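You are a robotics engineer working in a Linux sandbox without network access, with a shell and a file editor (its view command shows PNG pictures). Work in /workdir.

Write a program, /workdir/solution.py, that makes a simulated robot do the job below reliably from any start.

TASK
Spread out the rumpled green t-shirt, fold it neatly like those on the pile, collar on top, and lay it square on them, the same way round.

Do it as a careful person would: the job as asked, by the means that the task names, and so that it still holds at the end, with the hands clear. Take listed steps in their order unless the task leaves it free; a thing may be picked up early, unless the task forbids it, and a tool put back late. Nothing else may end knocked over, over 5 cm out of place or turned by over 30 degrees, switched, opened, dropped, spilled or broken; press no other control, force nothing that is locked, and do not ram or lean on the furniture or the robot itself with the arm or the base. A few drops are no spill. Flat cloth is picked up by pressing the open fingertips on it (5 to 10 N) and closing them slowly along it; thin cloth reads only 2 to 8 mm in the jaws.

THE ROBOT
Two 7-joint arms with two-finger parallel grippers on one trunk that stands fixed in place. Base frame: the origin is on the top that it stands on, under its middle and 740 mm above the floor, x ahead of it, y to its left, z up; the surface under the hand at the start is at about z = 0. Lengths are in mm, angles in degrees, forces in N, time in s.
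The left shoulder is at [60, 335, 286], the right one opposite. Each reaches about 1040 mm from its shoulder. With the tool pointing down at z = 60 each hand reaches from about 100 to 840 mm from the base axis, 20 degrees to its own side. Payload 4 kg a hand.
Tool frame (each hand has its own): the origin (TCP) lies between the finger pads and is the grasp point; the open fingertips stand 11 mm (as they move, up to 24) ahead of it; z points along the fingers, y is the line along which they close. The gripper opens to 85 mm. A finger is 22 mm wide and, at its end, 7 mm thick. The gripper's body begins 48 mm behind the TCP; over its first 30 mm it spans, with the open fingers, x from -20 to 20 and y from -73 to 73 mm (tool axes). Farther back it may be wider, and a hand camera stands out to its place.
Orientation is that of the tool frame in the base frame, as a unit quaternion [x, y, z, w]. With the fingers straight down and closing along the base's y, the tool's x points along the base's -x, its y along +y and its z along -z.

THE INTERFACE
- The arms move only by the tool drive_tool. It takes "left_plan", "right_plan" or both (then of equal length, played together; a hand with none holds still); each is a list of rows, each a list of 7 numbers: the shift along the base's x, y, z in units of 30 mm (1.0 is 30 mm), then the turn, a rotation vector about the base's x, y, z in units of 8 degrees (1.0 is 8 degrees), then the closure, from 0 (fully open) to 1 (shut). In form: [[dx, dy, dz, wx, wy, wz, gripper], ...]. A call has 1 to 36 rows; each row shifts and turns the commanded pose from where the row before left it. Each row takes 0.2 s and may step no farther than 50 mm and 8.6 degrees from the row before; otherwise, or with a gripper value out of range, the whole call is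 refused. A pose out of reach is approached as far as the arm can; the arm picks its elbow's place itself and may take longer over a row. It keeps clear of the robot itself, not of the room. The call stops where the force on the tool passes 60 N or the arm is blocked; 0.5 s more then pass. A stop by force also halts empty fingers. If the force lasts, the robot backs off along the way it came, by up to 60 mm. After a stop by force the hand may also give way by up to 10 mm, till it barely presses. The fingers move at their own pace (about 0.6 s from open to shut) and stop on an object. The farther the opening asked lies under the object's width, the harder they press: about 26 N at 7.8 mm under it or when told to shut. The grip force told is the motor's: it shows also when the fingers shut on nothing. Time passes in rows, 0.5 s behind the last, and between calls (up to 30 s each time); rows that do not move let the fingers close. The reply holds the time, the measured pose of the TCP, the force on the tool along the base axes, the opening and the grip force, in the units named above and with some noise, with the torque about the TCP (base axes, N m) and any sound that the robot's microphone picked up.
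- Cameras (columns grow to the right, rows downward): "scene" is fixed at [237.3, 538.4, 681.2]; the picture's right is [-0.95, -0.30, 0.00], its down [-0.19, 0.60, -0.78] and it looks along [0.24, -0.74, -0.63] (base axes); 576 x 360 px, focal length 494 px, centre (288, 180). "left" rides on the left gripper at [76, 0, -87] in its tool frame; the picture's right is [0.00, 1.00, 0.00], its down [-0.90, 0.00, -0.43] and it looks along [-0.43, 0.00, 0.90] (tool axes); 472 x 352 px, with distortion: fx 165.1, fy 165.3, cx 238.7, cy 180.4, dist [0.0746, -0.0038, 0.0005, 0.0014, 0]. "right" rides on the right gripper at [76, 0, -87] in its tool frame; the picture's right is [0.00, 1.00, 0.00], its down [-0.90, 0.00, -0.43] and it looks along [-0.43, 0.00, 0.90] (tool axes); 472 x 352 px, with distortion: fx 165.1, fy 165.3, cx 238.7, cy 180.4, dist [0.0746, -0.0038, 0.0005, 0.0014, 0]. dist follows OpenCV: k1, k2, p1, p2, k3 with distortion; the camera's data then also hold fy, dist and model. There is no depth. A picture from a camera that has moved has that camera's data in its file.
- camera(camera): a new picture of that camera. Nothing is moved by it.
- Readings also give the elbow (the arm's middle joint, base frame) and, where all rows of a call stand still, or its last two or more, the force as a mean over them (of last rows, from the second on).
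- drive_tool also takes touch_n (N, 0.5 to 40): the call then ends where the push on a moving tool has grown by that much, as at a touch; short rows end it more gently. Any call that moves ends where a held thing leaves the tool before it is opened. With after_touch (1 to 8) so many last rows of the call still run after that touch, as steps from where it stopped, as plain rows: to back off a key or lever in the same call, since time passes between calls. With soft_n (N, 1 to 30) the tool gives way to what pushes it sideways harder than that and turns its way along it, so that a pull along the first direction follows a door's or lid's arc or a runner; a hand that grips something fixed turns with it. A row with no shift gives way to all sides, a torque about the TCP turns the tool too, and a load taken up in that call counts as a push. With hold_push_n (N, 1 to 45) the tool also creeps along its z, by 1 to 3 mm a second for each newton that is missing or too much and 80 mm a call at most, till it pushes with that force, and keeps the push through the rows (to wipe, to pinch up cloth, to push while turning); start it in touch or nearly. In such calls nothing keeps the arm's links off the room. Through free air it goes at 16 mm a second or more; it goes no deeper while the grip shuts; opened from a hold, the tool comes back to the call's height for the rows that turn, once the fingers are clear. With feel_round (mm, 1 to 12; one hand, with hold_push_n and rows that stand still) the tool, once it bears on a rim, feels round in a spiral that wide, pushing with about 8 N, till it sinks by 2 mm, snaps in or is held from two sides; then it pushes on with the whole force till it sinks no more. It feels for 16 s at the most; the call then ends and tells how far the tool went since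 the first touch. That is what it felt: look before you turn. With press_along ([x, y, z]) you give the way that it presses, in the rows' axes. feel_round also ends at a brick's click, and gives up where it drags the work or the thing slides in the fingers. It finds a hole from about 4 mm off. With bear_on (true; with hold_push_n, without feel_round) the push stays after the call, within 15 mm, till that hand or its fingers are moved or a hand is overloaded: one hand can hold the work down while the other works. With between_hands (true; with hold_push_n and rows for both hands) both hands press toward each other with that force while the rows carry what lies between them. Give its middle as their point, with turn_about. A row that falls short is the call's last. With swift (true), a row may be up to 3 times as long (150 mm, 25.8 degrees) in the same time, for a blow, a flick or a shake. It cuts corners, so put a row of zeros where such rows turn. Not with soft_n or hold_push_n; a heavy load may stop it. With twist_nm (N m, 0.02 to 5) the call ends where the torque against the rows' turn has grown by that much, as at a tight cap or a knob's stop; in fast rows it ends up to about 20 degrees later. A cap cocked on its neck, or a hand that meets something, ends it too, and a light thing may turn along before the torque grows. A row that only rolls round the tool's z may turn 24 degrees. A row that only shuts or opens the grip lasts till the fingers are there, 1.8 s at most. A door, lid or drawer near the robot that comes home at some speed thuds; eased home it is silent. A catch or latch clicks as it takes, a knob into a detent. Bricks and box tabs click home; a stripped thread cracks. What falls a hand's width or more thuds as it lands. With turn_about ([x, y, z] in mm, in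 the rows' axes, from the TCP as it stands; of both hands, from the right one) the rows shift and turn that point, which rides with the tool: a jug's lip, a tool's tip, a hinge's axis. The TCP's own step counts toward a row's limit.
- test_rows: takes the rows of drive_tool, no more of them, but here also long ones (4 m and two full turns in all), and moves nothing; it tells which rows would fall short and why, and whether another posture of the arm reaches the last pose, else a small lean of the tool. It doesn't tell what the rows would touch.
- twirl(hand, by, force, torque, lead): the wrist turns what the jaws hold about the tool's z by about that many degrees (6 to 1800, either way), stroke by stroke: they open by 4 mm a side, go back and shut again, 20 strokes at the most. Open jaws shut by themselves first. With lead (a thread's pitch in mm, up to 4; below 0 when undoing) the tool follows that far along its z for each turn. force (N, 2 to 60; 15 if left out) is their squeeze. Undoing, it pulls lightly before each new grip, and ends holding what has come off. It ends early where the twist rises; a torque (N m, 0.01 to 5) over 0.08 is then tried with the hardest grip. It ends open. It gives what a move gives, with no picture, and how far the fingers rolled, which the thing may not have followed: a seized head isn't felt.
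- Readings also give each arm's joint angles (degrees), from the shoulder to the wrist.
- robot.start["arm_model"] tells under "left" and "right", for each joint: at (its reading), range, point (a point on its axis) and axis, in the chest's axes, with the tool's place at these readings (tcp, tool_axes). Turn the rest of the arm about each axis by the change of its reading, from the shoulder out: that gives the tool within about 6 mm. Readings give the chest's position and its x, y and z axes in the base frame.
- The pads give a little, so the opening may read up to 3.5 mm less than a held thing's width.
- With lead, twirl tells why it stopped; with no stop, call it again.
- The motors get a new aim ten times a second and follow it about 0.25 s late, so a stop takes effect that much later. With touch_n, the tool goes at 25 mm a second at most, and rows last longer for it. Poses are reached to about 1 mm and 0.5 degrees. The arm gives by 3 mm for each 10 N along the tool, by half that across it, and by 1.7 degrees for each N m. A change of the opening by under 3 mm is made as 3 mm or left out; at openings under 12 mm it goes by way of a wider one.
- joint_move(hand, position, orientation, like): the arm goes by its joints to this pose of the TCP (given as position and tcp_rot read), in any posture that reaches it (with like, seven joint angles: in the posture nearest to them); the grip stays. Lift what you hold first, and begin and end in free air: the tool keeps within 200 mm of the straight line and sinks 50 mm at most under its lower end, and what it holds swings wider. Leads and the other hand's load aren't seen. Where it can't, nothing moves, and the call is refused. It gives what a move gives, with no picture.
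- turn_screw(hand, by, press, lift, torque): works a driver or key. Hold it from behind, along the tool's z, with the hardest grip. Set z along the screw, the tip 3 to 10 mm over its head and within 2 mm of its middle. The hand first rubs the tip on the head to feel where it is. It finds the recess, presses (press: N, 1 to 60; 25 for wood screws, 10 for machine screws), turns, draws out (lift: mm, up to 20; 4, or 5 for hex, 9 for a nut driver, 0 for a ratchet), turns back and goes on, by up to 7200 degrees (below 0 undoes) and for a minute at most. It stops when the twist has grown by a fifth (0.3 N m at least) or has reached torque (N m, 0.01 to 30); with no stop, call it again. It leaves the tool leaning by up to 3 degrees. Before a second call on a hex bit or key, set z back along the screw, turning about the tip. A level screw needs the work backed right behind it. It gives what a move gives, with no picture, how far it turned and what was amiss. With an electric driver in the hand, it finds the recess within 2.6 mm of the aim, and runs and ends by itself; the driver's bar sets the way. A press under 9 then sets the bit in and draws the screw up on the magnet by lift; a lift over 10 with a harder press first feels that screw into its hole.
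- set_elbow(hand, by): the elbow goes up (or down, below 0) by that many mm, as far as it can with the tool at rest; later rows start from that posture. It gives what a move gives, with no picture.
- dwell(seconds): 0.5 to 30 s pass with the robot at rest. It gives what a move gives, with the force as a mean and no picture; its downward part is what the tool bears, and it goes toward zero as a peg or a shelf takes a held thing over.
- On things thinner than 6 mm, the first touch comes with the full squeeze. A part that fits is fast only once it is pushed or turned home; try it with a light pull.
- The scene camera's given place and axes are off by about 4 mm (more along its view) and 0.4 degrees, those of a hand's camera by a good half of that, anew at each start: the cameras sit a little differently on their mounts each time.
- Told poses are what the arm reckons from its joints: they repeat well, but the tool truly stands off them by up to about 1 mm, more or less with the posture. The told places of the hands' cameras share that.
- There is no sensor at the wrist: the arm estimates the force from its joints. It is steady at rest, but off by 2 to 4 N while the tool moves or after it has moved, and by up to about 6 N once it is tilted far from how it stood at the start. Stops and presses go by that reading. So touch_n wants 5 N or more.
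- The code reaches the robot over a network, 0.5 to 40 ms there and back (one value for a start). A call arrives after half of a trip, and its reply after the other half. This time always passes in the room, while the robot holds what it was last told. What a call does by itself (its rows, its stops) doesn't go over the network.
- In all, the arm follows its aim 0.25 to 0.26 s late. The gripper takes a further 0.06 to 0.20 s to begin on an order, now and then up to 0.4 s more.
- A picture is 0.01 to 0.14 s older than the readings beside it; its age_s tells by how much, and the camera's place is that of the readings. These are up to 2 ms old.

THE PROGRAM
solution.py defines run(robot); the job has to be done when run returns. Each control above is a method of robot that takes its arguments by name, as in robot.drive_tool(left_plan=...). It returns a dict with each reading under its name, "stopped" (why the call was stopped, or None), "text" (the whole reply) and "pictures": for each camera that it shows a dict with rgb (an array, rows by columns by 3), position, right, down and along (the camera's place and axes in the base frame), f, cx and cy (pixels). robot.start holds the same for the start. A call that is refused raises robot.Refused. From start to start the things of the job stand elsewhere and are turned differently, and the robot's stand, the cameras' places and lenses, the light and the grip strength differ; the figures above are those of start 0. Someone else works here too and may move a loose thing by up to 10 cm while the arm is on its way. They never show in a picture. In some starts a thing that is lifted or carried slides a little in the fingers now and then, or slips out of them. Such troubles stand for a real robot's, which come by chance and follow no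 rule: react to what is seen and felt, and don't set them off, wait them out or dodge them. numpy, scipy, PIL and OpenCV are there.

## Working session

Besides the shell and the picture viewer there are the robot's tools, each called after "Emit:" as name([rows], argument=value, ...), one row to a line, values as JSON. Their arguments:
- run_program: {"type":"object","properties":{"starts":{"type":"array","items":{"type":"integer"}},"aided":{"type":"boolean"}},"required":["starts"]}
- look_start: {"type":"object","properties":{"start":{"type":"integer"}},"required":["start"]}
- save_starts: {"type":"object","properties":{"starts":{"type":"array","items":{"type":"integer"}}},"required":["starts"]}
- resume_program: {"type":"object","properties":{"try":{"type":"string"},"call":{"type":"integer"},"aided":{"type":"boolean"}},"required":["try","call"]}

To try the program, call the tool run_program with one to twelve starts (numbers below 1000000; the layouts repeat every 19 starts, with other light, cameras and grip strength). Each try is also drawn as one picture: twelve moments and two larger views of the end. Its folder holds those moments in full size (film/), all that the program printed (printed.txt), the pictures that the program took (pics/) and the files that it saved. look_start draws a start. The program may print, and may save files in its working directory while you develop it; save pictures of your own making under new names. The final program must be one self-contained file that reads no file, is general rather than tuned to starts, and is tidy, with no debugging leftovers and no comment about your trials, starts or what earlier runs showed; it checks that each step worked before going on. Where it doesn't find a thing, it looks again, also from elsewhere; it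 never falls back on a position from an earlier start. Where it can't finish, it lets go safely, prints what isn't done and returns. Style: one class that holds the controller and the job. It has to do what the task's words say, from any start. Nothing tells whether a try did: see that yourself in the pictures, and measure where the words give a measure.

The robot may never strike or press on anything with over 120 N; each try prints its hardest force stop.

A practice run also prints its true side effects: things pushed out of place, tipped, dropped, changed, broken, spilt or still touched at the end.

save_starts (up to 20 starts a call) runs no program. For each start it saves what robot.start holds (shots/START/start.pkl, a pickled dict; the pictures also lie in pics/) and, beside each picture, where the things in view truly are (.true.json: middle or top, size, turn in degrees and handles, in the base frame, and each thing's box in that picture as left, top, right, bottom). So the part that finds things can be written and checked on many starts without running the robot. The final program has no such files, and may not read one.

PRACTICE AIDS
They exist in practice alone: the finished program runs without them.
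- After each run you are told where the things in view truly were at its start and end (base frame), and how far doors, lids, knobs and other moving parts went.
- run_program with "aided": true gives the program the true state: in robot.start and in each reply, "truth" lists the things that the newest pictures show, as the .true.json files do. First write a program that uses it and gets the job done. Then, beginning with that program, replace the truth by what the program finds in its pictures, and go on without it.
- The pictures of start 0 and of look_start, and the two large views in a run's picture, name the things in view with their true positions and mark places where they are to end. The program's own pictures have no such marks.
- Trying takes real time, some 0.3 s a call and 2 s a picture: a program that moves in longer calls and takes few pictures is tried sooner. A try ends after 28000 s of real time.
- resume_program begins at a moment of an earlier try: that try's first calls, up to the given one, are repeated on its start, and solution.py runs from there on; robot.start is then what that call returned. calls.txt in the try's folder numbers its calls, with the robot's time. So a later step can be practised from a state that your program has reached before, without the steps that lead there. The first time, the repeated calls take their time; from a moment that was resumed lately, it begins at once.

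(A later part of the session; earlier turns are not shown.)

```bash
cd /workdir/dev; cat core.py | head -480
```

```text
"""Spreads a rumpled t-shirt, folds it like those on the pile and lays it on them.

Points on the table are complex numbers x + iy (mm, base frame). A frame is a pair
(origin, axis); in a shirt's frame the origin lies between the collar points, the real
part runs from the hem toward the collar and the imaginary part across the body.
A hand's pose is [x, y, z, lean x, lean y, yaw, opening].
"""
import itertools
import re

import cv2
import numpy as np
from scipy import ndimage
from scipy.spatial import cKDTree
from scipy.spatial.transform import Rotation

HANDS = ('left', 'right')
SIDE = {'left': 1, 'right': -1}
SHOULDER = {'left': 60 + 335j, 'right': 60 - 335j}
POST = -10 + 0j
SHOULDER_Z, UPPER_ARM, FOREARM, WRIST = 286, 420, 314, 310
DOWN = Rotation.from_quat([0, 1, 0, 0])
CAMERA = (76, 0, -87)
KEEP = np.nan
PILE_Z, PACKET_Z = 28.0, 44.0

CELL = 2.0
MAP_X, MAP_Y = np.arange(-20, 860, CELL), np.arange(-860, 680, CELL)
MAP = MAP_X[:, None] + 1j * MAP_Y
FINGERS = np.array([(0, 270), (126, 234), (165, 198), (191, 198), (191, 235), (174, 281),
                    (308, 281), (291, 235), (291, 197), (317, 197), (356, 234), (472, 270),
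                    (472, 352), (0, 352)])

# Half the outline of a flat t-shirt, from the middle of the collar to that of the hem,
# and how telling each stretch of it is.
OUTLINE = np.array([-27, -21 + 40j, 74j, -18 + 85j, -66 + 205j, -170 + 368j, -299 + 284j,
                    -276 + 228j, -700 + 238j, -700])
TELLING = (3, 3, 3, 1.5, 1.2, 1.2, 1.5, 0.4, 0.3)
BODY, PICTURE, LETTERING = 235, -221, -305
SLEEVE = np.arange(-300, -100, 10)
SHOULDER_GRIP = -60 + 165j
JAWS = {'left': 40, 'right': 44}


class Setback(Exception):
    """A step did not work out."""


def heading(degrees):
    return np.exp(1j * np.radians(degrees))


def bearing(vector):
    return np.degrees(np.angle(vector))


def unit(vector):
    return vector / np.maximum(np.abs(vector), 1e-9)


def pairs(points):
    return np.stack([np.real(points), np.imag(points)], -1)


def tilt(lean):
    return Rotation.from_rotvec(np.stack([-np.imag(lean), np.real(lean), 0 * np.real(lean)], -1),
                                degrees=True)


def attitude(pose):
    return tilt(complex(*pose[3:5])) * Rotation.from_euler('z', pose[5], degrees=True) * DOWN


def angles(turn, near):
    """The lean and the yaw of an orientation, the yaw within half a turn of the one given."""
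    up = -turn.apply([0, 0, 1])
    lean = np.degrees(np.arccos(np.clip(up[2], -1, 1))) * unit(complex(*up[:2]))
    yaw = (tilt(lean).inv() * turn * DOWN.inv()).as_rotvec(degrees=True)[2]
    return lean.real, lean.imag, yaw + 360 * round((near - yaw) / 360)


class ShirtFolder:
    def __init__(self, robot):
        self.robot = robot
        self.reading = robot.start
        self.aim = {}
        for hand in HANDS:
            self.take_over(hand)
        self.wall = 680.0
        self.pile = None
        self.pile_size = None
        self.focus = 55.0
        self.folded = set()
        self.stacked = False
        self.swung = {}
        self.trail = None

    # ------------------------------------------------------------------ moving

    def take_over(self, hand):
        """Makes the measured pose the one from which the next move starts."""
        position = self.reading[hand + '_position']
        if hand in self.aim:
            near, width = self.aim[hand][5:]
        else:
            roll = 165 - self.reading[hand + '_joint angles'][6]
            near = bearing(complex(*position[:2]) - SHOULDER[hand]) + SIDE[hand] * roll
            width = self.reading[hand + '_width']
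            width = min(width, 85) if width > 12 else 0
        turn = Rotation.from_quat(self.reading[hand + '_tcp_rot'])
        self.aim[hand] = np.r_[position, angles(turn, near), width]

    def strain(self, hand, spot, z, turns, clearance):
        """How awkward the arm finds each of these orientations of the tool at a point."""
        up = -turns.apply([0, 0, 1])
        camera = turns.apply(CAMERA)
        wrist = spot + WRIST * (up[:, :2] @ [1, 1j])
        arm = np.c_[pairs(wrist - SHOULDER[hand]), z + WRIST * up[:, 2] - SHOULDER_Z]
        reach = np.linalg.norm(arm, axis=1)
        line = arm / reach[:, None]
        rise = [0, 0, 1] - line * line[:, 2:]
        rise /= np.linalg.norm(rise, axis=1)[:, None] + 1e-9
        foot = (UPPER_ARM ** 2 - FOREARM ** 2 + reach ** 2) / (2 * reach)
        height = np.sqrt(np.maximum(UPPER_ARM ** 2 - foot ** 2, 0))
        forearm = line * foot[:, None] + rise * height[:, None] - arm
        cosine = np.sum(forearm * up, 1) / np.linalg.norm(forearm, axis=1)
        strains = (270 - abs(wrist - SHOULDER[hand]),
                   reach - 695,
                   5 * (np.degrees(np.arccos(np.clip(cosine, -1, 1))) - 103),
                   190 - abs(wrist - POST),
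                   205 - abs(wrist - np.conj(SHOULDER[hand])),
                   2 * (wrist.real + 85 - self.wall),
                   3 * (spot.real + camera[:, 0] + 50 - self.wall),
                   5 * (68 - clearance - camera[:, 2]),
                   1150 * (0.17 - up[:, 2]))
        return 2 * np.maximum(strains, 0).sum(0)

    def pose(self, hand, spot, z, yaw, wish=0, level=False, width=KEEP):
        """A pose at a point, with the lean nearest to the wish that the arm takes at ease.

        With level, both fingertips stay at one height.
        """
        steps = np.arange(-80, 81, 2.5)
        leans = steps[abs(steps) <= 50] if level else (steps[:, None] + 1j * steps).ravel()
        leans = leans * heading(yaw)
        turns = tilt(leans) * attitude([0, 0, 0, 0, 0, yaw])
        cost = abs(leans - wish) + self.strain(hand, spot, z, turns, 24 if level else z)
        return np.array([*pairs(spot), z, *pairs(leans[np.argmin(cost)]), yaw, width])

    def hinged(self, hand, spot, z, grip, turn, wish):
        """A pose that leans only about the pleat taken in the grip, so that it stays level."""
        leans = np.arange(-75, 76, 2.5) * 1j * heading(grip[5] + turn)
        turns = tilt(leans) * Rotation.from_euler('z', turn, degrees=True) * attitude(grip)
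        cost = abs(leans - wish) + self.strain(hand, spot, z, turns, z)
        return np.r_[pairs(spot), z, angles(turns[int(np.argmin(cost))], grip[5] + turn), KEEP]

    def drive(self, **arguments):
        self.reading = self.robot.drive_tool(**arguments)
        return self.reading['stopped']

    def tracks(self, way, step, turn):
        """The poses, row by row, through waypoints: dicts of poses by hand, empty to pause."""
        tracks = {hand: [self.aim[hand]] for hand in HANDS if any(hand in w for w in way)}
        for waypoint in way:
            changes = {hand: np.nan_to_num(waypoint.get(hand, KEEP) - track[-1])
                       for hand, track in tracks.items()}
            count = 1
            for change in changes.values():
                count = max(count, np.linalg.norm(change[:3]) / step,
                            (np.linalg.norm(change[3:5]) + abs(change[5])) / turn)
            count = int(np.ceil(count))
            for hand, track in tracks.items():
                start = track[-1]
                track += [start + changes[hand] * (i + 1) / count for i in range(count)]
        return tracks

    @staticmethod
    def rows(tracks):
        return [dict(zip(tracks, poses)) for poses in zip(*tracks.values())][1:]

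    @staticmethod
    def plans(tracks):
        return {hand + '_plan': [
            np.r_[(b[:3] - a[:3]) / 30,
                  (attitude(b) * attitude(a).inv()).as_rotvec(degrees=True) / 8,
                  np.clip(1 - b[6] / 85, 0, 1)].tolist() for a, b in zip(track, track[1:])]
            for hand, track in tracks.items()}

    def feasible(self, way):
        try:
            reply = self.robot.test_rows(**self.plans(self.tracks(way, 2000, 100)))
        except self.robot.Refused:
            return False
        return 'fall short' not in reply['text']

    def move(self, *way, step=45.0):
        rows = self.rows(self.tracks(way, step, 8.2))
        while rows:
            rows = rows[self.follow(rows[:36]):]

    def glide(self, *way, step=30.0):
        """A move that starts and ends gently, so that hanging cloth does not swing."""
        tracks = self.tracks(way, step / 8, 0.7)
        last = len(next(iter(tracks.values()))) - 1
        count = int(np.ceil(last / 8)) + 4
        speeds = np.minimum(np.minimum(np.arange(count) + 1, count - np.arange(count)), 5)
        marks = np.round(np.cumsum(speeds) / speeds.sum() * last).astype(int)
        self.move(*({hand: track[mark] for hand, track in tracks.items()} for mark in marks))

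    def follow(self, rows):
        """Plays one call's worth of rows and returns how many of them are done."""
        tracks = self.tracks(rows, 48, 8.4)
        trouble = self.drive(**self.plans(tracks))
        early = re.search(r'(?:the arm can:|stopped in) row (\d+)', self.reading['text'])
        total = len(next(iter(tracks.values()))) - 1
        row = int(early[1]) if early else total
        if trouble and 'left the tool' in trouble:
            trouble = None
        for hand, track in tracks.items():
            self.aim[hand] = track[row]
            off = np.linalg.norm(track[row][:3] - self.reading[hand + '_position'])
            turn = attitude(track[row]).inv() * Rotation.from_quat(self.reading[hand + '_tcp_rot'])
            if not trouble and (off > 50 or turn.magnitude() > 0.3):
                trouble = f'the {hand} hand fell short of {track[row][:6].round()}'
            if trouble or early:
                self.take_over(hand)
        if self.trail:
            self.trail += self.rows(tracks)[:row]
            self.check_hold()
        if trouble:
            raise Setback(trouble)
        return max(row - total + len(rows), 1)

    def spot(self, hand):
        return complex(*self.aim[hand][:2])

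    @staticmethod
    def altered(z=KEEP, width=KEEP):
        return np.array([KEEP, KEEP, z, KEEP, KEEP, KEEP, width])

    def reset_shoulders(self):
        """Brings an arm whose elbow has gone over its shoulder back to the usual posture."""
        for hand in HANDS:
            joints = np.array(self.reading[hand + '_joint angles'])
            if abs(joints[0]) > (60 if joints[1] < 0 else 120):
                joints[[0, 1, 2, 4]] = -10, 20, -35, 10
                try:
                    self.reading = self.robot.joint_move(
                        hand=hand, position=self.aim[hand][:3].tolist(), like=joints.tolist(),
                        orientation=attitude(self.aim[hand]).as_quat().tolist())
                except self.robot.Refused:
                    continue
                self.take_over(hand)

    def rehearse(self, grips, routes, widths, start, hinged=False):
        """Finds a route, and a way round for each hand, that the arms can follow to its end.

        A grip is (spot, direction of the pleat, wished lean); a stop of a route gives each
        hand (spot, z, turn since the grip, wished lean). Returns the waypoints: over the grips,
        on them, and those of the route.
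        """
        for hand in HANDS:
            if hand not in grips:
                self.move({hand: self.vantage(hand, complex(400, 480 * SIDE[hand]))})
        self.reset_shoulders()
        choices = []
        for hand, (spot, pleat, _) in grips.items():
            turns = [0] + [stop[hand][2] for stop in routes[0]]
            middle = (np.clip(bearing(spot - SHOULDER[hand]), -45, 45) + SIDE[hand] * 160
                      - (min(turns) + max(turns)) / 2)
            yaws = bearing(pleat) + 180 * np.arange(-3, 4)
            backs = np.cos(np.radians(yaws + turns[-1])) < -0.3
            cramped = routes[0][-1][hand][0].real > self.wall - 150
            choices.append(yaws[np.argsort(abs(yaws - middle) + 170 * backs * cramped)[:2]])
        for *choice, route in itertools.product(*choices, routes):
            yaws = dict(zip(grips, choice))
            down = {hand: self.pose(hand, spot, start, yaws[hand], wish, True, widths[hand])
                    for hand, (spot, _, wish) in grips.items()}
            way = [{hand: pose + [0, 0, 85, 0, 0, 0, 0] for hand, pose in down.items()}, down]
            way += [{hand: self.hinged(hand, spot, z, down[hand], turn, wish) if hinged else
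                     self.pose(hand, spot, z, yaws[hand] + turn, wish)
                     for hand, (spot, z, turn, wish) in stop.items()} for stop in route]
            if self.feasible(way):
                return way
        raise Setback('the arms cannot follow the route')

    def pinch(self, above, down, push):
        """Pinches up cloth, and tries again with a hand that got none."""
        self.move(above, {hand: pose + [0, 0, 12, 0, 0, 0, 0] for hand, pose in down.items()}, down)
        for _ in range(3):
            self.squeeze(down, push)
            down = {hand: pose + [0, 0, 0, 0, 0, 0, 6] for hand, pose in down.items()
                    if not self.holds(hand, 1.4)}
            if not down:
                return
            self.move({hand: self.altered(z=pose[2] + 8) for hand, pose in down.items()},
                      {hand: pose + [0, 0, 8, 0, 0, 0, 0] for hand, pose in down.items()}, down)
        raise Setback('the fingers get no cloth')

    def press(self, hands, push):
        """Lets the open fingertips sink onto the cloth till they bear on it."""
        for _ in range(6):
            before = {hand: self.reading[hand + '_position'][2] for hand in hands}
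            stopped = self.drive(hold_push_n=push, press_along=[0, 0, -1], **{
                hand + '_plan': [[0] * 6 + [1 - self.aim[hand][6] / 85]] * 6 for hand in hands})
            if stopped or all(self.reading[hand + '_contact_force'][2] > push - 1.5
                              or before[hand] - self.reading[hand + '_position'][2] < 1
                              for hand in hands):
                break

    def squeeze(self, hands, push):
        self.press(hands, push)
        plans = {}
        for hand in hands:
            closures = np.linspace(1 - self.aim[hand][6] / 85, 1, 7).tolist() + [1]
            plans[hand + '_plan'] = [[0] * 6 + [value] for value in closures]
        stopped = self.drive(**plans, hold_push_n=push, press_along=[0, 0, -1])
        for hand in hands:
            self.aim[hand][6] = 0
            self.take_over(hand)
            self.aim[hand][2] -= 0 if stopped else 2
        if stopped:
            self.move({hand: self.altered(width=0) for hand in hands}, {})

    def holds(self, hand, least=0.9):
        return self.aim[hand][6] == 0 and least < self.reading[hand + '_width'] < 25

    def check_hold(self):
        for hand in self.trail[0]:
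            if not self.holds(hand):
                raise Setback(f'the {hand} hand has lost the cloth')

    def hoist(self, way, push, lift):
        """Pinches up cloth and lifts it; a hand that loses it low down takes a bigger pinch."""
        lost = list(way[1])
        for wider in (0, 10, 16):
            self.pinch(*({hand: waypoint[hand] + [0, 0, 0, 0, 0, 0, wider] for hand in lost}
                         for waypoint in way[:2]), push)
            self.trail = [{hand: self.aim[hand] + [0, 0, 8, 0, 0, 0, 0] for hand in way[1]}]
            try:
                lift()
                self.trail = None
                return
            except Setback as setback:
                lost = [hand for hand in way[1] if not self.holds(hand)]
                if not lost or max(self.aim[hand][2] for hand in lost) > 180:
                    raise
                print('Pinching again:', setback)
                self.retrace()
        raise Setback('the cloth keeps slipping out of the fingers')

    def retrace(self):
        """Takes what the hands have lifted back along the way that it came."""
        trail, self.trail = self.trail or [], None
        self.move(*reversed(trail))

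    def put_back(self):
        try:
            self.retrace()
            self.move({hand: self.altered(z=110) for hand in HANDS
                       if self.holds(hand) and self.aim[hand][2] > 110})
        except Setback as setback:
            print('While putting the cloth down:', setback)
        self.release()

    def release(self, hands=HANDS, width=36.0):
        self.move({hand: self.altered(width=width) for hand in hands}, {},
                  {hand: self.altered(z=self.aim[hand][2] + 100) for hand in hands})

    # ------------------------------------------------------------------ seeing

    @staticmethod
    def pixels(picture, spots, z):
        ray = np.dstack([spots.real, spots.imag, np.full(spots.shape, z)]) - picture['position']
        depth = np.maximum(ray @ picture['along'], 1e-3)
        x, y = ray @ picture['right'] / depth, ray @ picture['down'] / depth
        k1, k2, p1, p2, k3 = picture['dist']
        r2 = np.minimum(x * x + y * y, 4)
        radial = 1 + r2 * (k1 + r2 * (k2 + r2 * k3))
        u = picture['f'] * (x * radial + 2 * p1 * x * y + p2 * (r2 + 2 * x * x)) + picture['cx']
        v = picture['fy'] * (y * radial + p1 * (r2 + 2 * y * y) + 2 * p2 * x * y) + picture['cy']
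        return (np.where(r2 < 4, u, -9).astype(np.float32),
                np.where(r2 < 4, v, -9).astype(np.float32))

    def chart(self, pictures, z=4.0):
        """Maps of green cloth, bare wood and pale things, each cell from its nearest camera."""
        nearest = np.full(MAP.shape, np.inf)
        green, wood, pale = (np.zeros(MAP.shape, bool) for _ in range(3))
        for picture in pictures:
            u, v = self.pixels(picture, MAP, z)
            free = np.ones(picture['rgb'].shape[:2], np.uint8)
            cv2.fillPoly(free, [FINGERS], 0)
            seen = cv2.remap(free, u, v, cv2.INTER_NEAREST) > 0
            rgb = cv2.remap(picture['rgb'].astype(np.float32), u, v, cv2.INTER_LINEAR)
            r, g, b = cv2.split(cv2.GaussianBlur(rgb, (0, 0), 0.8) + 1)
            greenness, warmth = (g - r) / (g + r), (r - b) / (r + b)
            table = seen & (MAP.real > 100) & (MAP.real < 650)
            bare = table & (warmth > np.percentile(warmth[table], 85))
            bright = np.median(g[bare])
            greenness -= np.median(greenness[bare])
            warmth -= np.median(warmth[bare])
            distance = np.where(seen, abs(MAP - complex(*picture['position'][:2])), np.inf)
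            better = distance < nearest
            nearest[better] = distance[better]
            green[better] = ((greenness > 0.125) & (g > 0.15 * bright))[better]
            wood[better] = ((greenness < 0.125) & (warmth > -0.12))[better]
            pale[better] = ((greenness < 0.125) & (warmth < -0.12) & (r > 0.7 * bright))[better]
        return green, wood, pale

    @staticmethod
    def blobs(green):
        """The large patches of cloth, with the print filled in, the largest first."""
        labels, _ = ndimage.label(ndimage.binary_opening(green, iterations=2))
        areas = np.bincount(labels.ravel())[1:] * CELL ** 2
        return [ndimage.binary_fill_holes(labels == i + 1)
                for i in np.argsort(-areas) if areas[i] > 15000]

    @staticmethod
    def border(mask):
        """Points round a patch, anticlockwise and about 5 mm apart, with outward normals."""
        contours, _ = cv2.findContours(mask.astype(np.uint8), cv2.RETR_EXTERNAL,
                                       cv2.CHAIN_APPROX_NONE)
        cells = max(contours, key=len)[:, 0]
        points = ndimage.gaussian_filter1d(pairs(MAP[cells[:, 1], cells[:, 0]]), 1.5, 0,
                                           mode='wrap') @ [1, 1j]
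        if np.sum((np.conj(points) * np.roll(points, -1)).imag) < 0:
            points = points[::-1]
        normals = -1j * unit(np.roll(points, -3) - np.roll(points, 3))
        return (points + normals * CELL / 2)[::2], normals[::2]

    @staticmethod
    def pattern():
        """Points along the outline of a flat t-shirt, their normals and their weights."""
        half = [(a + (b - a) * t, -1j * unit(b - a), weight)
                for a, b, weight in zip(OUTLINE, OUTLINE[1:], TELLING)
                for t in np.arange(3, abs(b - a), 6) / abs(b - a)]
        points, normals, weights = (np.array(column) for column in zip(*half))
        return (np.r_[points, points.conj()], np.r_[normals, normals.conj()],
                np.r_[weights, weights])

    def match(self, border, frame, slack):
        """For each point of the pattern its nearest border point, and whether they agree."""
        points, normals, _ = self.pattern()
        distance, index = cKDTree(pairs(border[0])).query(pairs(frame[0] + frame[1] * points))
        facing = (border[1][index] * np.conj(frame[1] * normals)).real
        return index, (distance < slack) & (facing > 0.85)

    def fit_shirt(self, border, turns):
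        """The frame in which a flat t-shirt agrees best with the border, and that agreement."""
        points, normals, weights = self.pattern()
        guesses = []
        for axis in heading(turns):
            seen, own = np.nonzero((border[1][:, None] * np.conj(axis * normals)).real > 0.95)
            origins = border[0][seen] - axis * points[own]
            votes, xs, ys = np.histogram2d(origins.real, origins.imag, 200, [(-1000, 1400)] * 2,
                                           weights=weights[own])
            votes = ndimage.gaussian_filter(votes, 0.7)
            i, j = np.unravel_index(votes.argmax(), votes.shape)
            guesses.append((votes[i, j], complex(xs[i] + 6, ys[j] + 6), axis))
        fits = []
        for _, origin, axis in sorted(guesses, key=lambda guess: -guess[0])[:12]:
            for slack in (25, 18, 14, 10, 10):
                index, agree = self.match(border, (origin, axis), slack)
                arm, normal = axis * points[agree], axis * normals[agree]
                gap = ((border[0][index[agree]] - origin - arm) * normal.conj()).real
                slopes = np.c_[pairs(normal), (1j * arm * normal.conj()).real / 200]
                weighted = slopes.T * weights[agree]
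                dx, dy, turn = np.linalg.solve(weighted @ slopes + np.eye(3), weighted @ gap)
                origin, axis = origin + complex(dx, dy), axis * np.exp(1j * turn / 200)
            agree = self.match(border, (origin, axis), 8)[1]
            fits.append((weights[agree].sum() / weights.sum(), (origin, axis)))
        return max(fits, key=lambda fit: fit[0])

    def photograph(self, hands=HANDS):
        return [self.robot.camera(camera=hand)['pictures'][hand] for hand in hands]

    @staticmethod
    def vantage(hand, spot):
        return np.array([*pairs(spot), 430, 6, 0, 90 * SIDE[hand], 85])
```

```bash
cd /workdir/dev; cat core.py | tail -n +481
```

```text
    def look_from(self, spots):
        self.move({hand: self.vantage(hand, spot) for hand, spot in spots.items()})
        return self.photograph(spots)

    def survey(self, middle, spread=190):
        return self.look_from({hand: middle + 1j * spread * SIDE[hand] for hand in HANDS})

    @staticmethod
    def search(look):
        """What a look finds, tried from its usual place and then from others round it."""
        for shift in (0, -70, -30 + 90j):
            try:
                return look(shift)
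            except Setback as setback:
                print('Looking again:', setback)
        return look(-30 - 90j)

    def look_round(self, shift):
        """Finds the wall behind the table and the pile on it."""
        pictures = self.survey(425 + shift, 480) + self.survey(complex(425, self.focus) + shift)
        green, wood, _ = self.chart(pictures, 0.0)
        top = ndimage.binary_closing(green | wood, iterations=3)[:, abs(MAP_Y) < 300]
        self.wall = np.median(MAP_X[np.argmin(top | (MAP_X < 450)[:, None], axis=0)])
        self.find_pile(pictures)

    def find_pile(self, pictures):
        """Of the patches that show a print, the pile is the one most like a squat rectangle."""
        green, _, pale = self.chart(pictures, PILE_Z)
        boxes = [self.box(mask) for mask in self.blobs(green)
                 if (mask & pale).sum() * CELL ** 2 > 2000]
        boxes = [box for box in boxes if box[2] > 0.85 and box[1].real < 1.6 * box[1].imag]
        if not boxes:
            raise Setback('the pile is not in view')
        self.pile, self.pile_size, _ = max(boxes, key=lambda box: box[2])

    def box(self, mask):
        """The frame (middle, toward the collar), size and fill of a folded shirt."""
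        points, normals = self.border(mask)
        _, (first, second), angle = cv2.minAreaRect(pairs(points).astype(np.float32))
        axis = heading(angle if first > second else angle + 90)
        for _ in range(3):
            own, facing = (points - points.mean()) / axis, normals / axis
            straight = [facing.imag > 0.9, facing.imag < -0.9]
            axis *= np.exp(1j * np.mean([np.polyfit(own[s].real, own[s].imag, 1)[0]
                                         for s in straight]))
        own = points / axis
        cells = (MAP[mask] / axis).real
        if (cells > own.real.max() - 25).sum() > (cells < own.real.min() + 25).sum():
            axis, own = -axis, -own
        high = complex(own.real.max(), np.percentile(own.imag, 97))
        low = complex(np.percentile(own.real, 3), np.percentile(own.imag, 3))
        size = high - low
        fill = mask.sum() * CELL ** 2 / (np.ptp(own.real) * np.ptp(own.imag))
        return (axis * (high + low) / 2, axis), size, fill

    def off_pile(self, spots):
        """How far points lie outside the pile."""
        own = (spots - self.pile[0]) / self.pile[1]
        return np.maximum(abs(own.real) - self.pile_size.real / 2,
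                          abs(own.imag) - self.pile_size.imag / 2)

    def see_shirt(self, pictures, z=4.0):
        """The masks of the loose shirt and of the print that shows on it."""
        green, _, pale = self.chart(pictures, z)
        blobs = self.blobs(green & (self.off_pile(MAP) > 18))
        if not blobs:
            raise Setback('the shirt is not in view')
        return blobs[0], blobs[0] & pale

    def look_at_shirt(self, shift):
        return self.see_shirt(self.survey(complex(425, self.focus) + shift))

    def look_at_strip(self, shift):
        """The frame down the middle of the shirt with its sides folded; finds the pile anew."""
        pictures = self.look_from({'left': complex(425, self.focus + 70) + shift,
                                   'right': complex(425, self.pile[0].imag) + shift})
        self.find_pile(pictures)
        mask, pale = self.see_shirt(pictures, 10.0)
        frame = self.imprint(pale)
        if not frame:
            raise Setback('the print does not show')
        lengths = np.arange(-400, -100, 10)
        middles = (self.extent(mask, frame, 1, lengths) - self.extent(mask, frame, -1, lengths)) / 2
        slope, offset = np.polyfit(lengths, middles, 1)
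        return frame[0] + frame[1] * 1j * offset, frame[1] * unit(complex(1, slope))

    def look_at_pile(self, shift):
        """The masks of the pile with the shirt on it and of the print on top."""
        self.move({'left': self.vantage('left', complex(425, self.focus + 70)),
                   'right': self.vantage('right', complex(425, self.pile[0].imag) + shift)})
        green, _, pale = self.chart(self.photograph(['right']), PACKET_Z)
        for mask in self.blobs(green):
            if self.depth(mask, self.pile[0])[0] > 0:
                return mask, mask & pale
        raise Setback('the pile is not in view')

    @staticmethod
    def depth(mask, spots):
        """How far inside the mask points lie; below zero outside it."""
        signed = ndimage.distance_transform_edt(mask) - ndimage.distance_transform_edt(~mask)
        cells = pairs(np.atleast_1d(spots) - MAP[0, 0]).T / CELL
        return CELL * ndimage.map_coordinates(signed, cells, order=1, mode='nearest')

    @staticmethod
    def imprint(pale):
        """The frame of a shirt that lies face up, from the picture and the lettering on it."""
        labels, count = ndimage.label(ndimage.binary_closing(pale, iterations=2))
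        areas = np.bincount(labels.ravel())[1:] * CELL ** 2
        if not count or areas.max() < 2500:
            return None
        picture = MAP[ndimage.binary_fill_holes(labels == areas.argmax() + 1)].mean()
        letters = MAP[pale & (labels != areas.argmax() + 1) & (abs(MAP - picture) < 140)]
        if len(letters) < 40:
            return None
        up = unit(picture - letters.mean())
        axis = up * unit(np.sqrt(-np.mean(((letters - letters.mean()) / up) ** 2)))
        return picture + axis * (((letters.mean() - picture) / axis).real - LETTERING), axis

    @staticmethod
    def extent(mask, frame, side, lengths):
        """How far the cloth reaches out to one side at these places along the frame."""
        own = (MAP[mask] - frame[0]) / frame[1]
        return np.array([(side * own.imag[abs(own.real - length) < 5]).max(initial=0)
                         for length in lengths])

    # --------------------------------------------------------------- spreading

    def shoulder_grip(self, mask, border, frame, side):
        """A place to hold one shoulder: (spot, outward direction, place on the flat shirt)."""
        def mirrored(point):
            return complex(point.real, side * point.imag)

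        origin, axis = frame
        for across in (300, 270, 240, 205, 175, 145, 125):
            a, b = OUTLINE[4:6] if across > OUTLINE[4].imag else OUTLINE[3:5]
            along = unit(b - a)
            edge = a + along * (across - a.imag) / along.imag
            stretch = [origin + axis * mirrored(edge + along * d) for d in (-20, 0, 20)]
            own = mirrored(edge + 38j * along)
            if np.all(abs(self.depth(mask, stretch)) < 12):
                shift = self.depth(mask, stretch[1])[0] * -1j * along
                return origin + axis * (own + mirrored(shift)), axis * mirrored(along), own
        own = mirrored(SHOULDER_GRIP)
        spot, outward = self.folded_over(border, frame, own, mirrored(unit(OUTLINE[4] - OUTLINE[3])))
        return spot, outward, own

    @staticmethod
    def crease(border, frame, side):
        """The line, (point, direction), along which one shoulder is folded over the chest."""
        own = (border[0] - frame[0]) / frame[1]
        on = (side * (border[1] / frame[1]).imag > 0.6) & (own.real < -45) & (own.real > -230)
        on &= side * own.imag > 0
        if on.sum() < 10:
            raise Setback('the fold at the shoulder does not show')
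        dx, dy, x, y = cv2.fitLine(pairs(border[0][on]).astype(np.float32), cv2.DIST_HUBER, 0,
                                   0.01, 0.01).ravel()
        return complex(x, y), complex(dx, dy)

    def folded_over(self, border, frame, own, direction):
        """Where a place on the flat shirt, and a direction there, lie on the folded flap."""
        point, along = self.crease(border, frame, np.sign(own.imag))
        flat = (frame[0] + frame[1] * own - point) / along
        across = -np.sign(flat.imag) * max(abs(flat.imag) - 18, 35)
        return point + along * complex(flat.real, across), along ** 2 * np.conj(frame[1] * direction)

    def lane(self):
        """The frame in which the shirt's body is clear of the wall and the pile."""
        edge = self.pile[0].imag + self.pile_size.imag / 2
        return complex(self.wall - 12, max(edge + OUTLINE[-2].imag + 50, 0)), 1 + 0j

    def stretch(self, most):
        """Draws the hands apart till the cloth is taut; returns their distance."""
        apart = unit(self.spot('left') - self.spot('right'))
        rows = min(int(np.ceil(most / 5)), 36)
        if rows > 0:
            step = apart * most / rows / 30
            self.drive(touch_n=6, **{
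                hand + '_plan': [[*pairs(SIDE[hand] * step).tolist(), 0, 0, 0, 0, 1]] * rows
                for hand in HANDS})
            for hand in HANDS:
                self.take_over(hand)
        self.check_hold()
        return abs(self.spot('left') - self.spot('right'))

    flick, aside = 0, 0

    def hang_and_lay(self, grips):
        """Lifts the shirt by its shoulders and lays it down from the robot toward the wall."""
        origin, axis = self.lane()
        (left, _, own_left), (right, _, own_right) = grips.values()
        between, own = own_left - own_right, (own_left + own_right) / 2
        span = complex(between.real, abs(between.imag) * 1.04)
        loose = unit(span) * min(abs(left - right), abs(span) - 30)
        goal = origin + axis * complex(own.real, np.sign(between.imag) * own.imag)
        high = min(own.real - OUTLINE[-1].real + 75, 700)
        turns = {hand: bearing(1j * axis * SIDE[hand] / grips[hand][1]) for hand in HANDS}
        # A sleeve that hangs beyond the grip is turned aside, so that it lands beside the body.
        twists = {hand: SIDE[hand] * (abs(grips[hand][2].imag) < 230) for hand in HANDS}

        def abreast(x, z, span=span, upright=1.0, twist=36, out=6, flick=0, aside=0):
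            middle = goal + axis * (x - goal.real) / axis.real + 1j * aside * sum(twists.values())
            stop = {}
            for hand, side in SIDE.items():
                spot = middle + side * axis * (span - span.real * upright) / 2
                floor = PILE_Z + 50 if self.off_pile(spot) < 55 else 0
                stop[hand] = (spot, max(z + side * span.real * upright / 2, floor),
                              turns[hand] + twists[hand] * twist,
                              1j * (side * out - twists[hand] * flick))
            return stop

        def route(near, out):
            run = goal.real - near
            stops = [{hand: (spot, 90, 0, 18 * outward + 12j * SIDE[hand])
                      for hand, (spot, outward, _) in grips.items()},
                     abreast(470, 290, loose, twist=0, out=30), abreast(430, high, out=out),
                     abreast(near, high, out=out), abreast(near, 30 + run, out=out)]
            return stops + [
                abreast(near + run * part, 38 + run * rest, span, *bend)
                for part, rest, *bend in ((0.33, 0.65, 1, 36, 0.8 * out, self.flick / 3),
                                          (0.68, 0.3, 0.7, 36, 25, self.flick, self.aside),
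                                          (1, 0, 0, 25, 10, self.flick / 2))]

        apart = 18 if abs(left - right) < 230 else 0
        way = self.rehearse({hand: (spot, outward, apart * outward)
                             for hand, (spot, outward, _) in grips.items()},
                            [route(80, 65), route(80, 75), route(80, 45), route(115, 70),
                             route(150, 60)], JAWS, 33)

        def lift():
            self.move(*way[2:4])
            if self.stretch((span.imag - loose.imag) / 2) < 0.9 * span.imag:
                raise Setback('a hand has caught more than the shoulder')
            self.move(*way[4:6], {}, {}, {}, step=40)

        self.hoist(way, 8, lift)
        self.focus = origin.imag + 10
        self.move(*way[6:], step=40)
        self.release()

    def spread(self, mask):
        border = self.border(mask)
        _, frame = self.fit_shirt(border, np.arange(0, 360, 5))
        found = [self.shoulder_grip(mask, border, frame, side) for side in (1, -1)]
        self.hang_and_lay(dict(zip(HANDS, sorted(found, key=lambda grip: -grip[0].imag))))

    def straightened(self, mask, frame):
        """The frame turned about the print to run down the middle of the body."""
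        left, right = (np.median(self.extent(mask, frame, side, (-480, -520, -560)))
                       for side in (1, -1))
        middle = (left - right) / 2
        if max(left, right) > 190:
            middle -= np.sign(middle) * max(2 * BODY - left - right, 0) / 2
        picture = frame[0] + frame[1] * PICTURE
        axis = frame[1] * unit(complex(520 + PICTURE, -middle))
        return picture - axis * PICTURE, axis

    def state(self, mask, frame, side):
        """How one side of the shirt lies."""
        body = self.extent(mask, frame, side, np.arange(-560, -340, 20))
        sleeve = self.extent(mask, frame, side, SLEEVE)
        whole = np.r_[body, sleeve]
        if side in self.folded and whole.min() > 90 and whole.max() < 200:
            return 'folded'
        if body.min() < 170 or body.max() > 285 or sleeve.min() < 130:
            return 'untidy'
        tips = frame[0] + frame[1] * (SLEEVE + 1j * side * sleeve)
        return 'open' if sleeve.max() > 310 or self.off_pile(tips).min() < 25 else 'sleeve in'

    def swing_out(self, mask, frame, side):
        """Takes a sleeve that lies along the body by its outer edge and turns it outward."""
        origin, axis = frame
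        hand = 'left' if side > 0 else 'right'

        def at(own):
            return origin + axis * complex(own.real, side * own.imag)

        own = (MAP[mask] - origin) / axis
        band = own[(own.real < -190) & (own.real > -262)]
        outer = band[side * band.imag > (side * band.imag).max() - 8]
        grip = complex(np.clip(outer.real.mean(), -250, -205), (side * outer.imag).max() - 11)
        pivot = -82 + 160j
        radius = abs(grip - pivot)
        # So near the body the pinch may hold that too: a short pull outward cannot crumple it.
        goal = (pivot + (radius + 3) * unit(-172 + 335j - pivot) if grip.imag > BODY + 8 else
                grip + 22 + 66j)
        turn = side * bearing((goal - pivot) / (grip - pivot))
        stops = ((grip + 4 + 10j, 65, 0),
                 (pivot + (radius - 8) * unit(grip + goal - 2 * pivot), 70, 0.5), (goal, 40, 1))
        way = self.rehearse({hand: (at(grip), at(grip) - at(pivot), 0)},
                            [[{hand: (at(spot), z, turn * part, 0)} for spot, z, part in stops]],
                            {hand: 32}, 36)
        self.pinch(*way[:2], 8)
        self.move(*way[2:], step=25)
        self.release([hand])

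    # ----------------------------------------------------------------- folding

    stops = ((10, 60, 0, 0.2), (126, 177, 0, 1), (35, 76, 15, 1), (-18, 38, 25, 1))
    yoke = 16

    def fold_under(self, mask, frame, side):
        """Lifts one side by its crease, so that it hangs, and lays it back under the body."""
        origin, axis = frame
        far, near = ('left', 'right') if side > 0 else ('right', 'left')
        # The folds open a little while the shirt hangs, so the creases lie inside the pile's width.
        crease = self.pile_size.imag / 2 - 9
        cells = (MAP[mask] - origin) / axis
        top = cells.real[abs(side * cells.imag - crease - 16) < 4].max()
        hem = cells.real[abs(side * cells.imag - crease) < 20].min()
        own = {far: complex(min(top - self.yoke, -46 - self.yoke, self.wall - 60 - origin.real), side * crease),
               near: complex(max(hem + 35, 125 - origin.real), side * (crease - 7))}
        pull = {far: 0.033 * (own[far] - own[near]), near: 0.033 * (own[near] - own[far])}
        wishes = {far: -10 * axis, near: 10 * axis}

        def at(inward, z, out, taut, lean):
            return {hand: (origin + axis * (own[hand] + taut * pull[hand] - 1j * side * inward),
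                           z, 0, wishes[hand] + 1j * (side * out + SIDE[hand] * lean))
                    for hand in HANDS}

        stops = self.stops
        grips = {hand: (origin + axis * own[hand], axis, wishes[hand]) for hand in HANDS}
        routes = [[at(*stop, lean) for stop in stops] for lean in (0, 15, 30)]
        way = self.rehearse(grips, routes, dict.fromkeys(HANDS, 40), 33)
        self.hoist(way, 9, lambda: self.move(*way[2:4], {}, {}, step=30))
        self.folded.add(side)
        self.move(*way[4:], step=30)
        self.release()

    half, sw = 78, 55

    def way_to_pile(self, frame):
        """The waypoints that take the strip by its middle to the pile, the lower half under."""
        origin, axis = frame
        toward = self.pile[1]
        centre, size = self.pile[0] + 9 * toward, self.pile_size.real + 12
        fold, far = origin - axis * size, centre + toward * (size / 2 + 14)
        turn, high = bearing(toward / axis), PILE_Z + size + 60
        stops = ((fold + axis * 70, 120, 0), (fold + axis * 210, 310, 0),
                 (complex(far.real, fold.imag), high, 0), (far, high, 0),
                 (far - toward * 10, high - 30, 0),
                 (centre + toward * 6, PILE_Z + 32 + size / 2, 0.7),
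                 (centre - toward * (size / 2 - 16), PILE_Z + 48, 1))
        for half, hinged, slant in itertools.product((self.half, 100), (True, False), (45, 38)):
            leans, out = {'left': 1j * slant, 'right': -8j}, {'left': half + 4, 'right': half + 1}
            grips = {hand: (fold + 1j * axis * side * out[hand], 1j * axis, leans[hand])
                     for hand, side in SIDE.items()}
            routes = [[{hand: (spot + 1j * toward * side * (out[hand] + 4), z, turn,
                               (0 if hinged else leans[hand]) + back * part * (side > 0))
                        for hand, side in SIDE.items()} for spot, z, part in stops]
                      for back in (0, 15, 30, 45)]
            try:
                return self.rehearse(grips, routes, dict.fromkeys(HANDS, self.sw), 36, hinged)
            except Setback:
                continue
        raise Setback('the arms cannot take the shirt to the pile')

    def stack(self):
        way = self.way_to_pile(self.search(self.look_at_strip))

        def lift():
            self.glide(*way[2:5], step=40)
            self.glide(way[5], step=45)
            self.move({hand: self.altered() for hand in HANDS}, {}, {})

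        self.hoist(way, 9, lift)
        self.stacked = True
        self.glide(*way[6:], step=34)
        self.release(width=30)

    def pat(self, side, along, edge, goal):
        """Pushes a side of the folded shirt in, with the open fingertips just above the pile."""
        centre, toward = self.pile
        brink, yaw = self.pile_size.imag / 2 + 14, bearing(toward) - 90

        def at(across, height):
            spot = centre + toward * complex(along, side * (across + 11))
            return {'right': self.pose('right', spot, height + 17, yaw, level=True, width=70)}

        self.move(at(edge + 15, 130), at(edge + 15, PACKET_Z - 12))
        self.move(at(brink, PACKET_Z), at(goal, PACKET_Z + 2), {}, at(goal + 20, PACKET_Z + 8),
                  step=8)
        self.move(at(goal + 20, 130))

    def square_up(self):
        """Pats in what bulges over the sides of the pile; returns the masks seen last."""
        half = self.pile_size.imag / 2
        lengths = np.arange(-130, 145, 10)
        for allowed in (11, 16, 20, np.inf):
            mask, pale = self.search(self.look_at_pile)
            bulges = {side: self.extent(mask, self.pile, side, lengths) - half for side in (1, -1)}
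            bulges = {side: bulge for side, bulge in bulges.items() if allowed < bulge.max() < 70}
            if not bulges:
                return mask, pale
            for side, bulge in bulges.items():
                along = np.average(lengths, weights=np.maximum(bulge - bulge.max() + 8, 0))
                self.pat(side, min(along, 85), half + bulge.max(), half - 22)

    def faults(self, mask, pale):
        """What is amiss with the shirt as it lies on the pile."""
        frame = self.imprint(pale)
        if not frame:
            return ['its print does not show on top']
        collar = (frame[0] - self.pile[0]) / self.pile[1] - self.pile_size.real / 2
        checks = {'it reaches over the edge of the pile': self.off_pile(MAP[mask]).max() < 28,
                  'its collar is out of place': abs(collar) < 35,
                  'it lies askew': abs(bearing(frame[1] / self.pile[1])) < 10}
        return [fault for fault, sound in checks.items() if not sound]

    # --------------------------------------------------------------------- job

    def advance(self):
        """Looks at the shirt and does the step that it needs next."""
        mask, pale = self.search(self.look_at_shirt)
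        frame = self.imprint(pale)
        frame = frame and self.straightened(mask, frame)
        states = {side: self.state(mask, frame, side) if frame else 'untidy' for side in (1, -1)}
        print(f'Left side {states[1]}, right side {states[-1]}.')
        sleeves = {side: self.extent(mask, frame, side, SLEEVE).max()
                   for side in states if states[side] == 'sleeve in'}
        tucked = [side for side, reach in sleeves.items() if reach > self.swung.get(side, 0) + 20]
        unfolded = [side for side in states if states[side] != 'folded']
        if 'untidy' in states.values():
            self.swung, self.folded = {}, set()
            self.spread(mask)
        elif tucked:
            self.swung[tucked[0]] = sleeves[tucked[0]]
            self.swing_out(mask, frame, tucked[0])
        elif unfolded:
            self.fold_under(mask, frame, unfolded[0])
        else:
            self.stack()

    def withdraw(self):
        """Lets go and lifts the hands clear, as far as that can still be done."""
        try:
            for hand in HANDS:
                self.take_over(hand)
            self.put_back()
        except (Setback, self.robot.Refused) as trouble:
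            print('The hands could not be lifted clear:', trouble)

    def job(self):
        """Does the job and returns what is left undone."""
        self.search(self.look_round)
        for _ in range(14):
            try:
                self.advance()
            except Setback as setback:
                print('Setback:', setback)
                self.put_back()
            if self.stacked:
                return self.faults(*self.square_up())
        return ['it is not folded and not on the pile']


def run(robot):
    folder = ShirtFolder(robot)
    try:
        undone = folder.job()
    except (Setback, robot.Refused) as trouble:
        undone = [str(trouble)]
        folder.withdraw()
    print('Not done with the shirt: ' + '; '.join(undone) + '.' if undone else
          'The shirt lies folded on the pile.')
```

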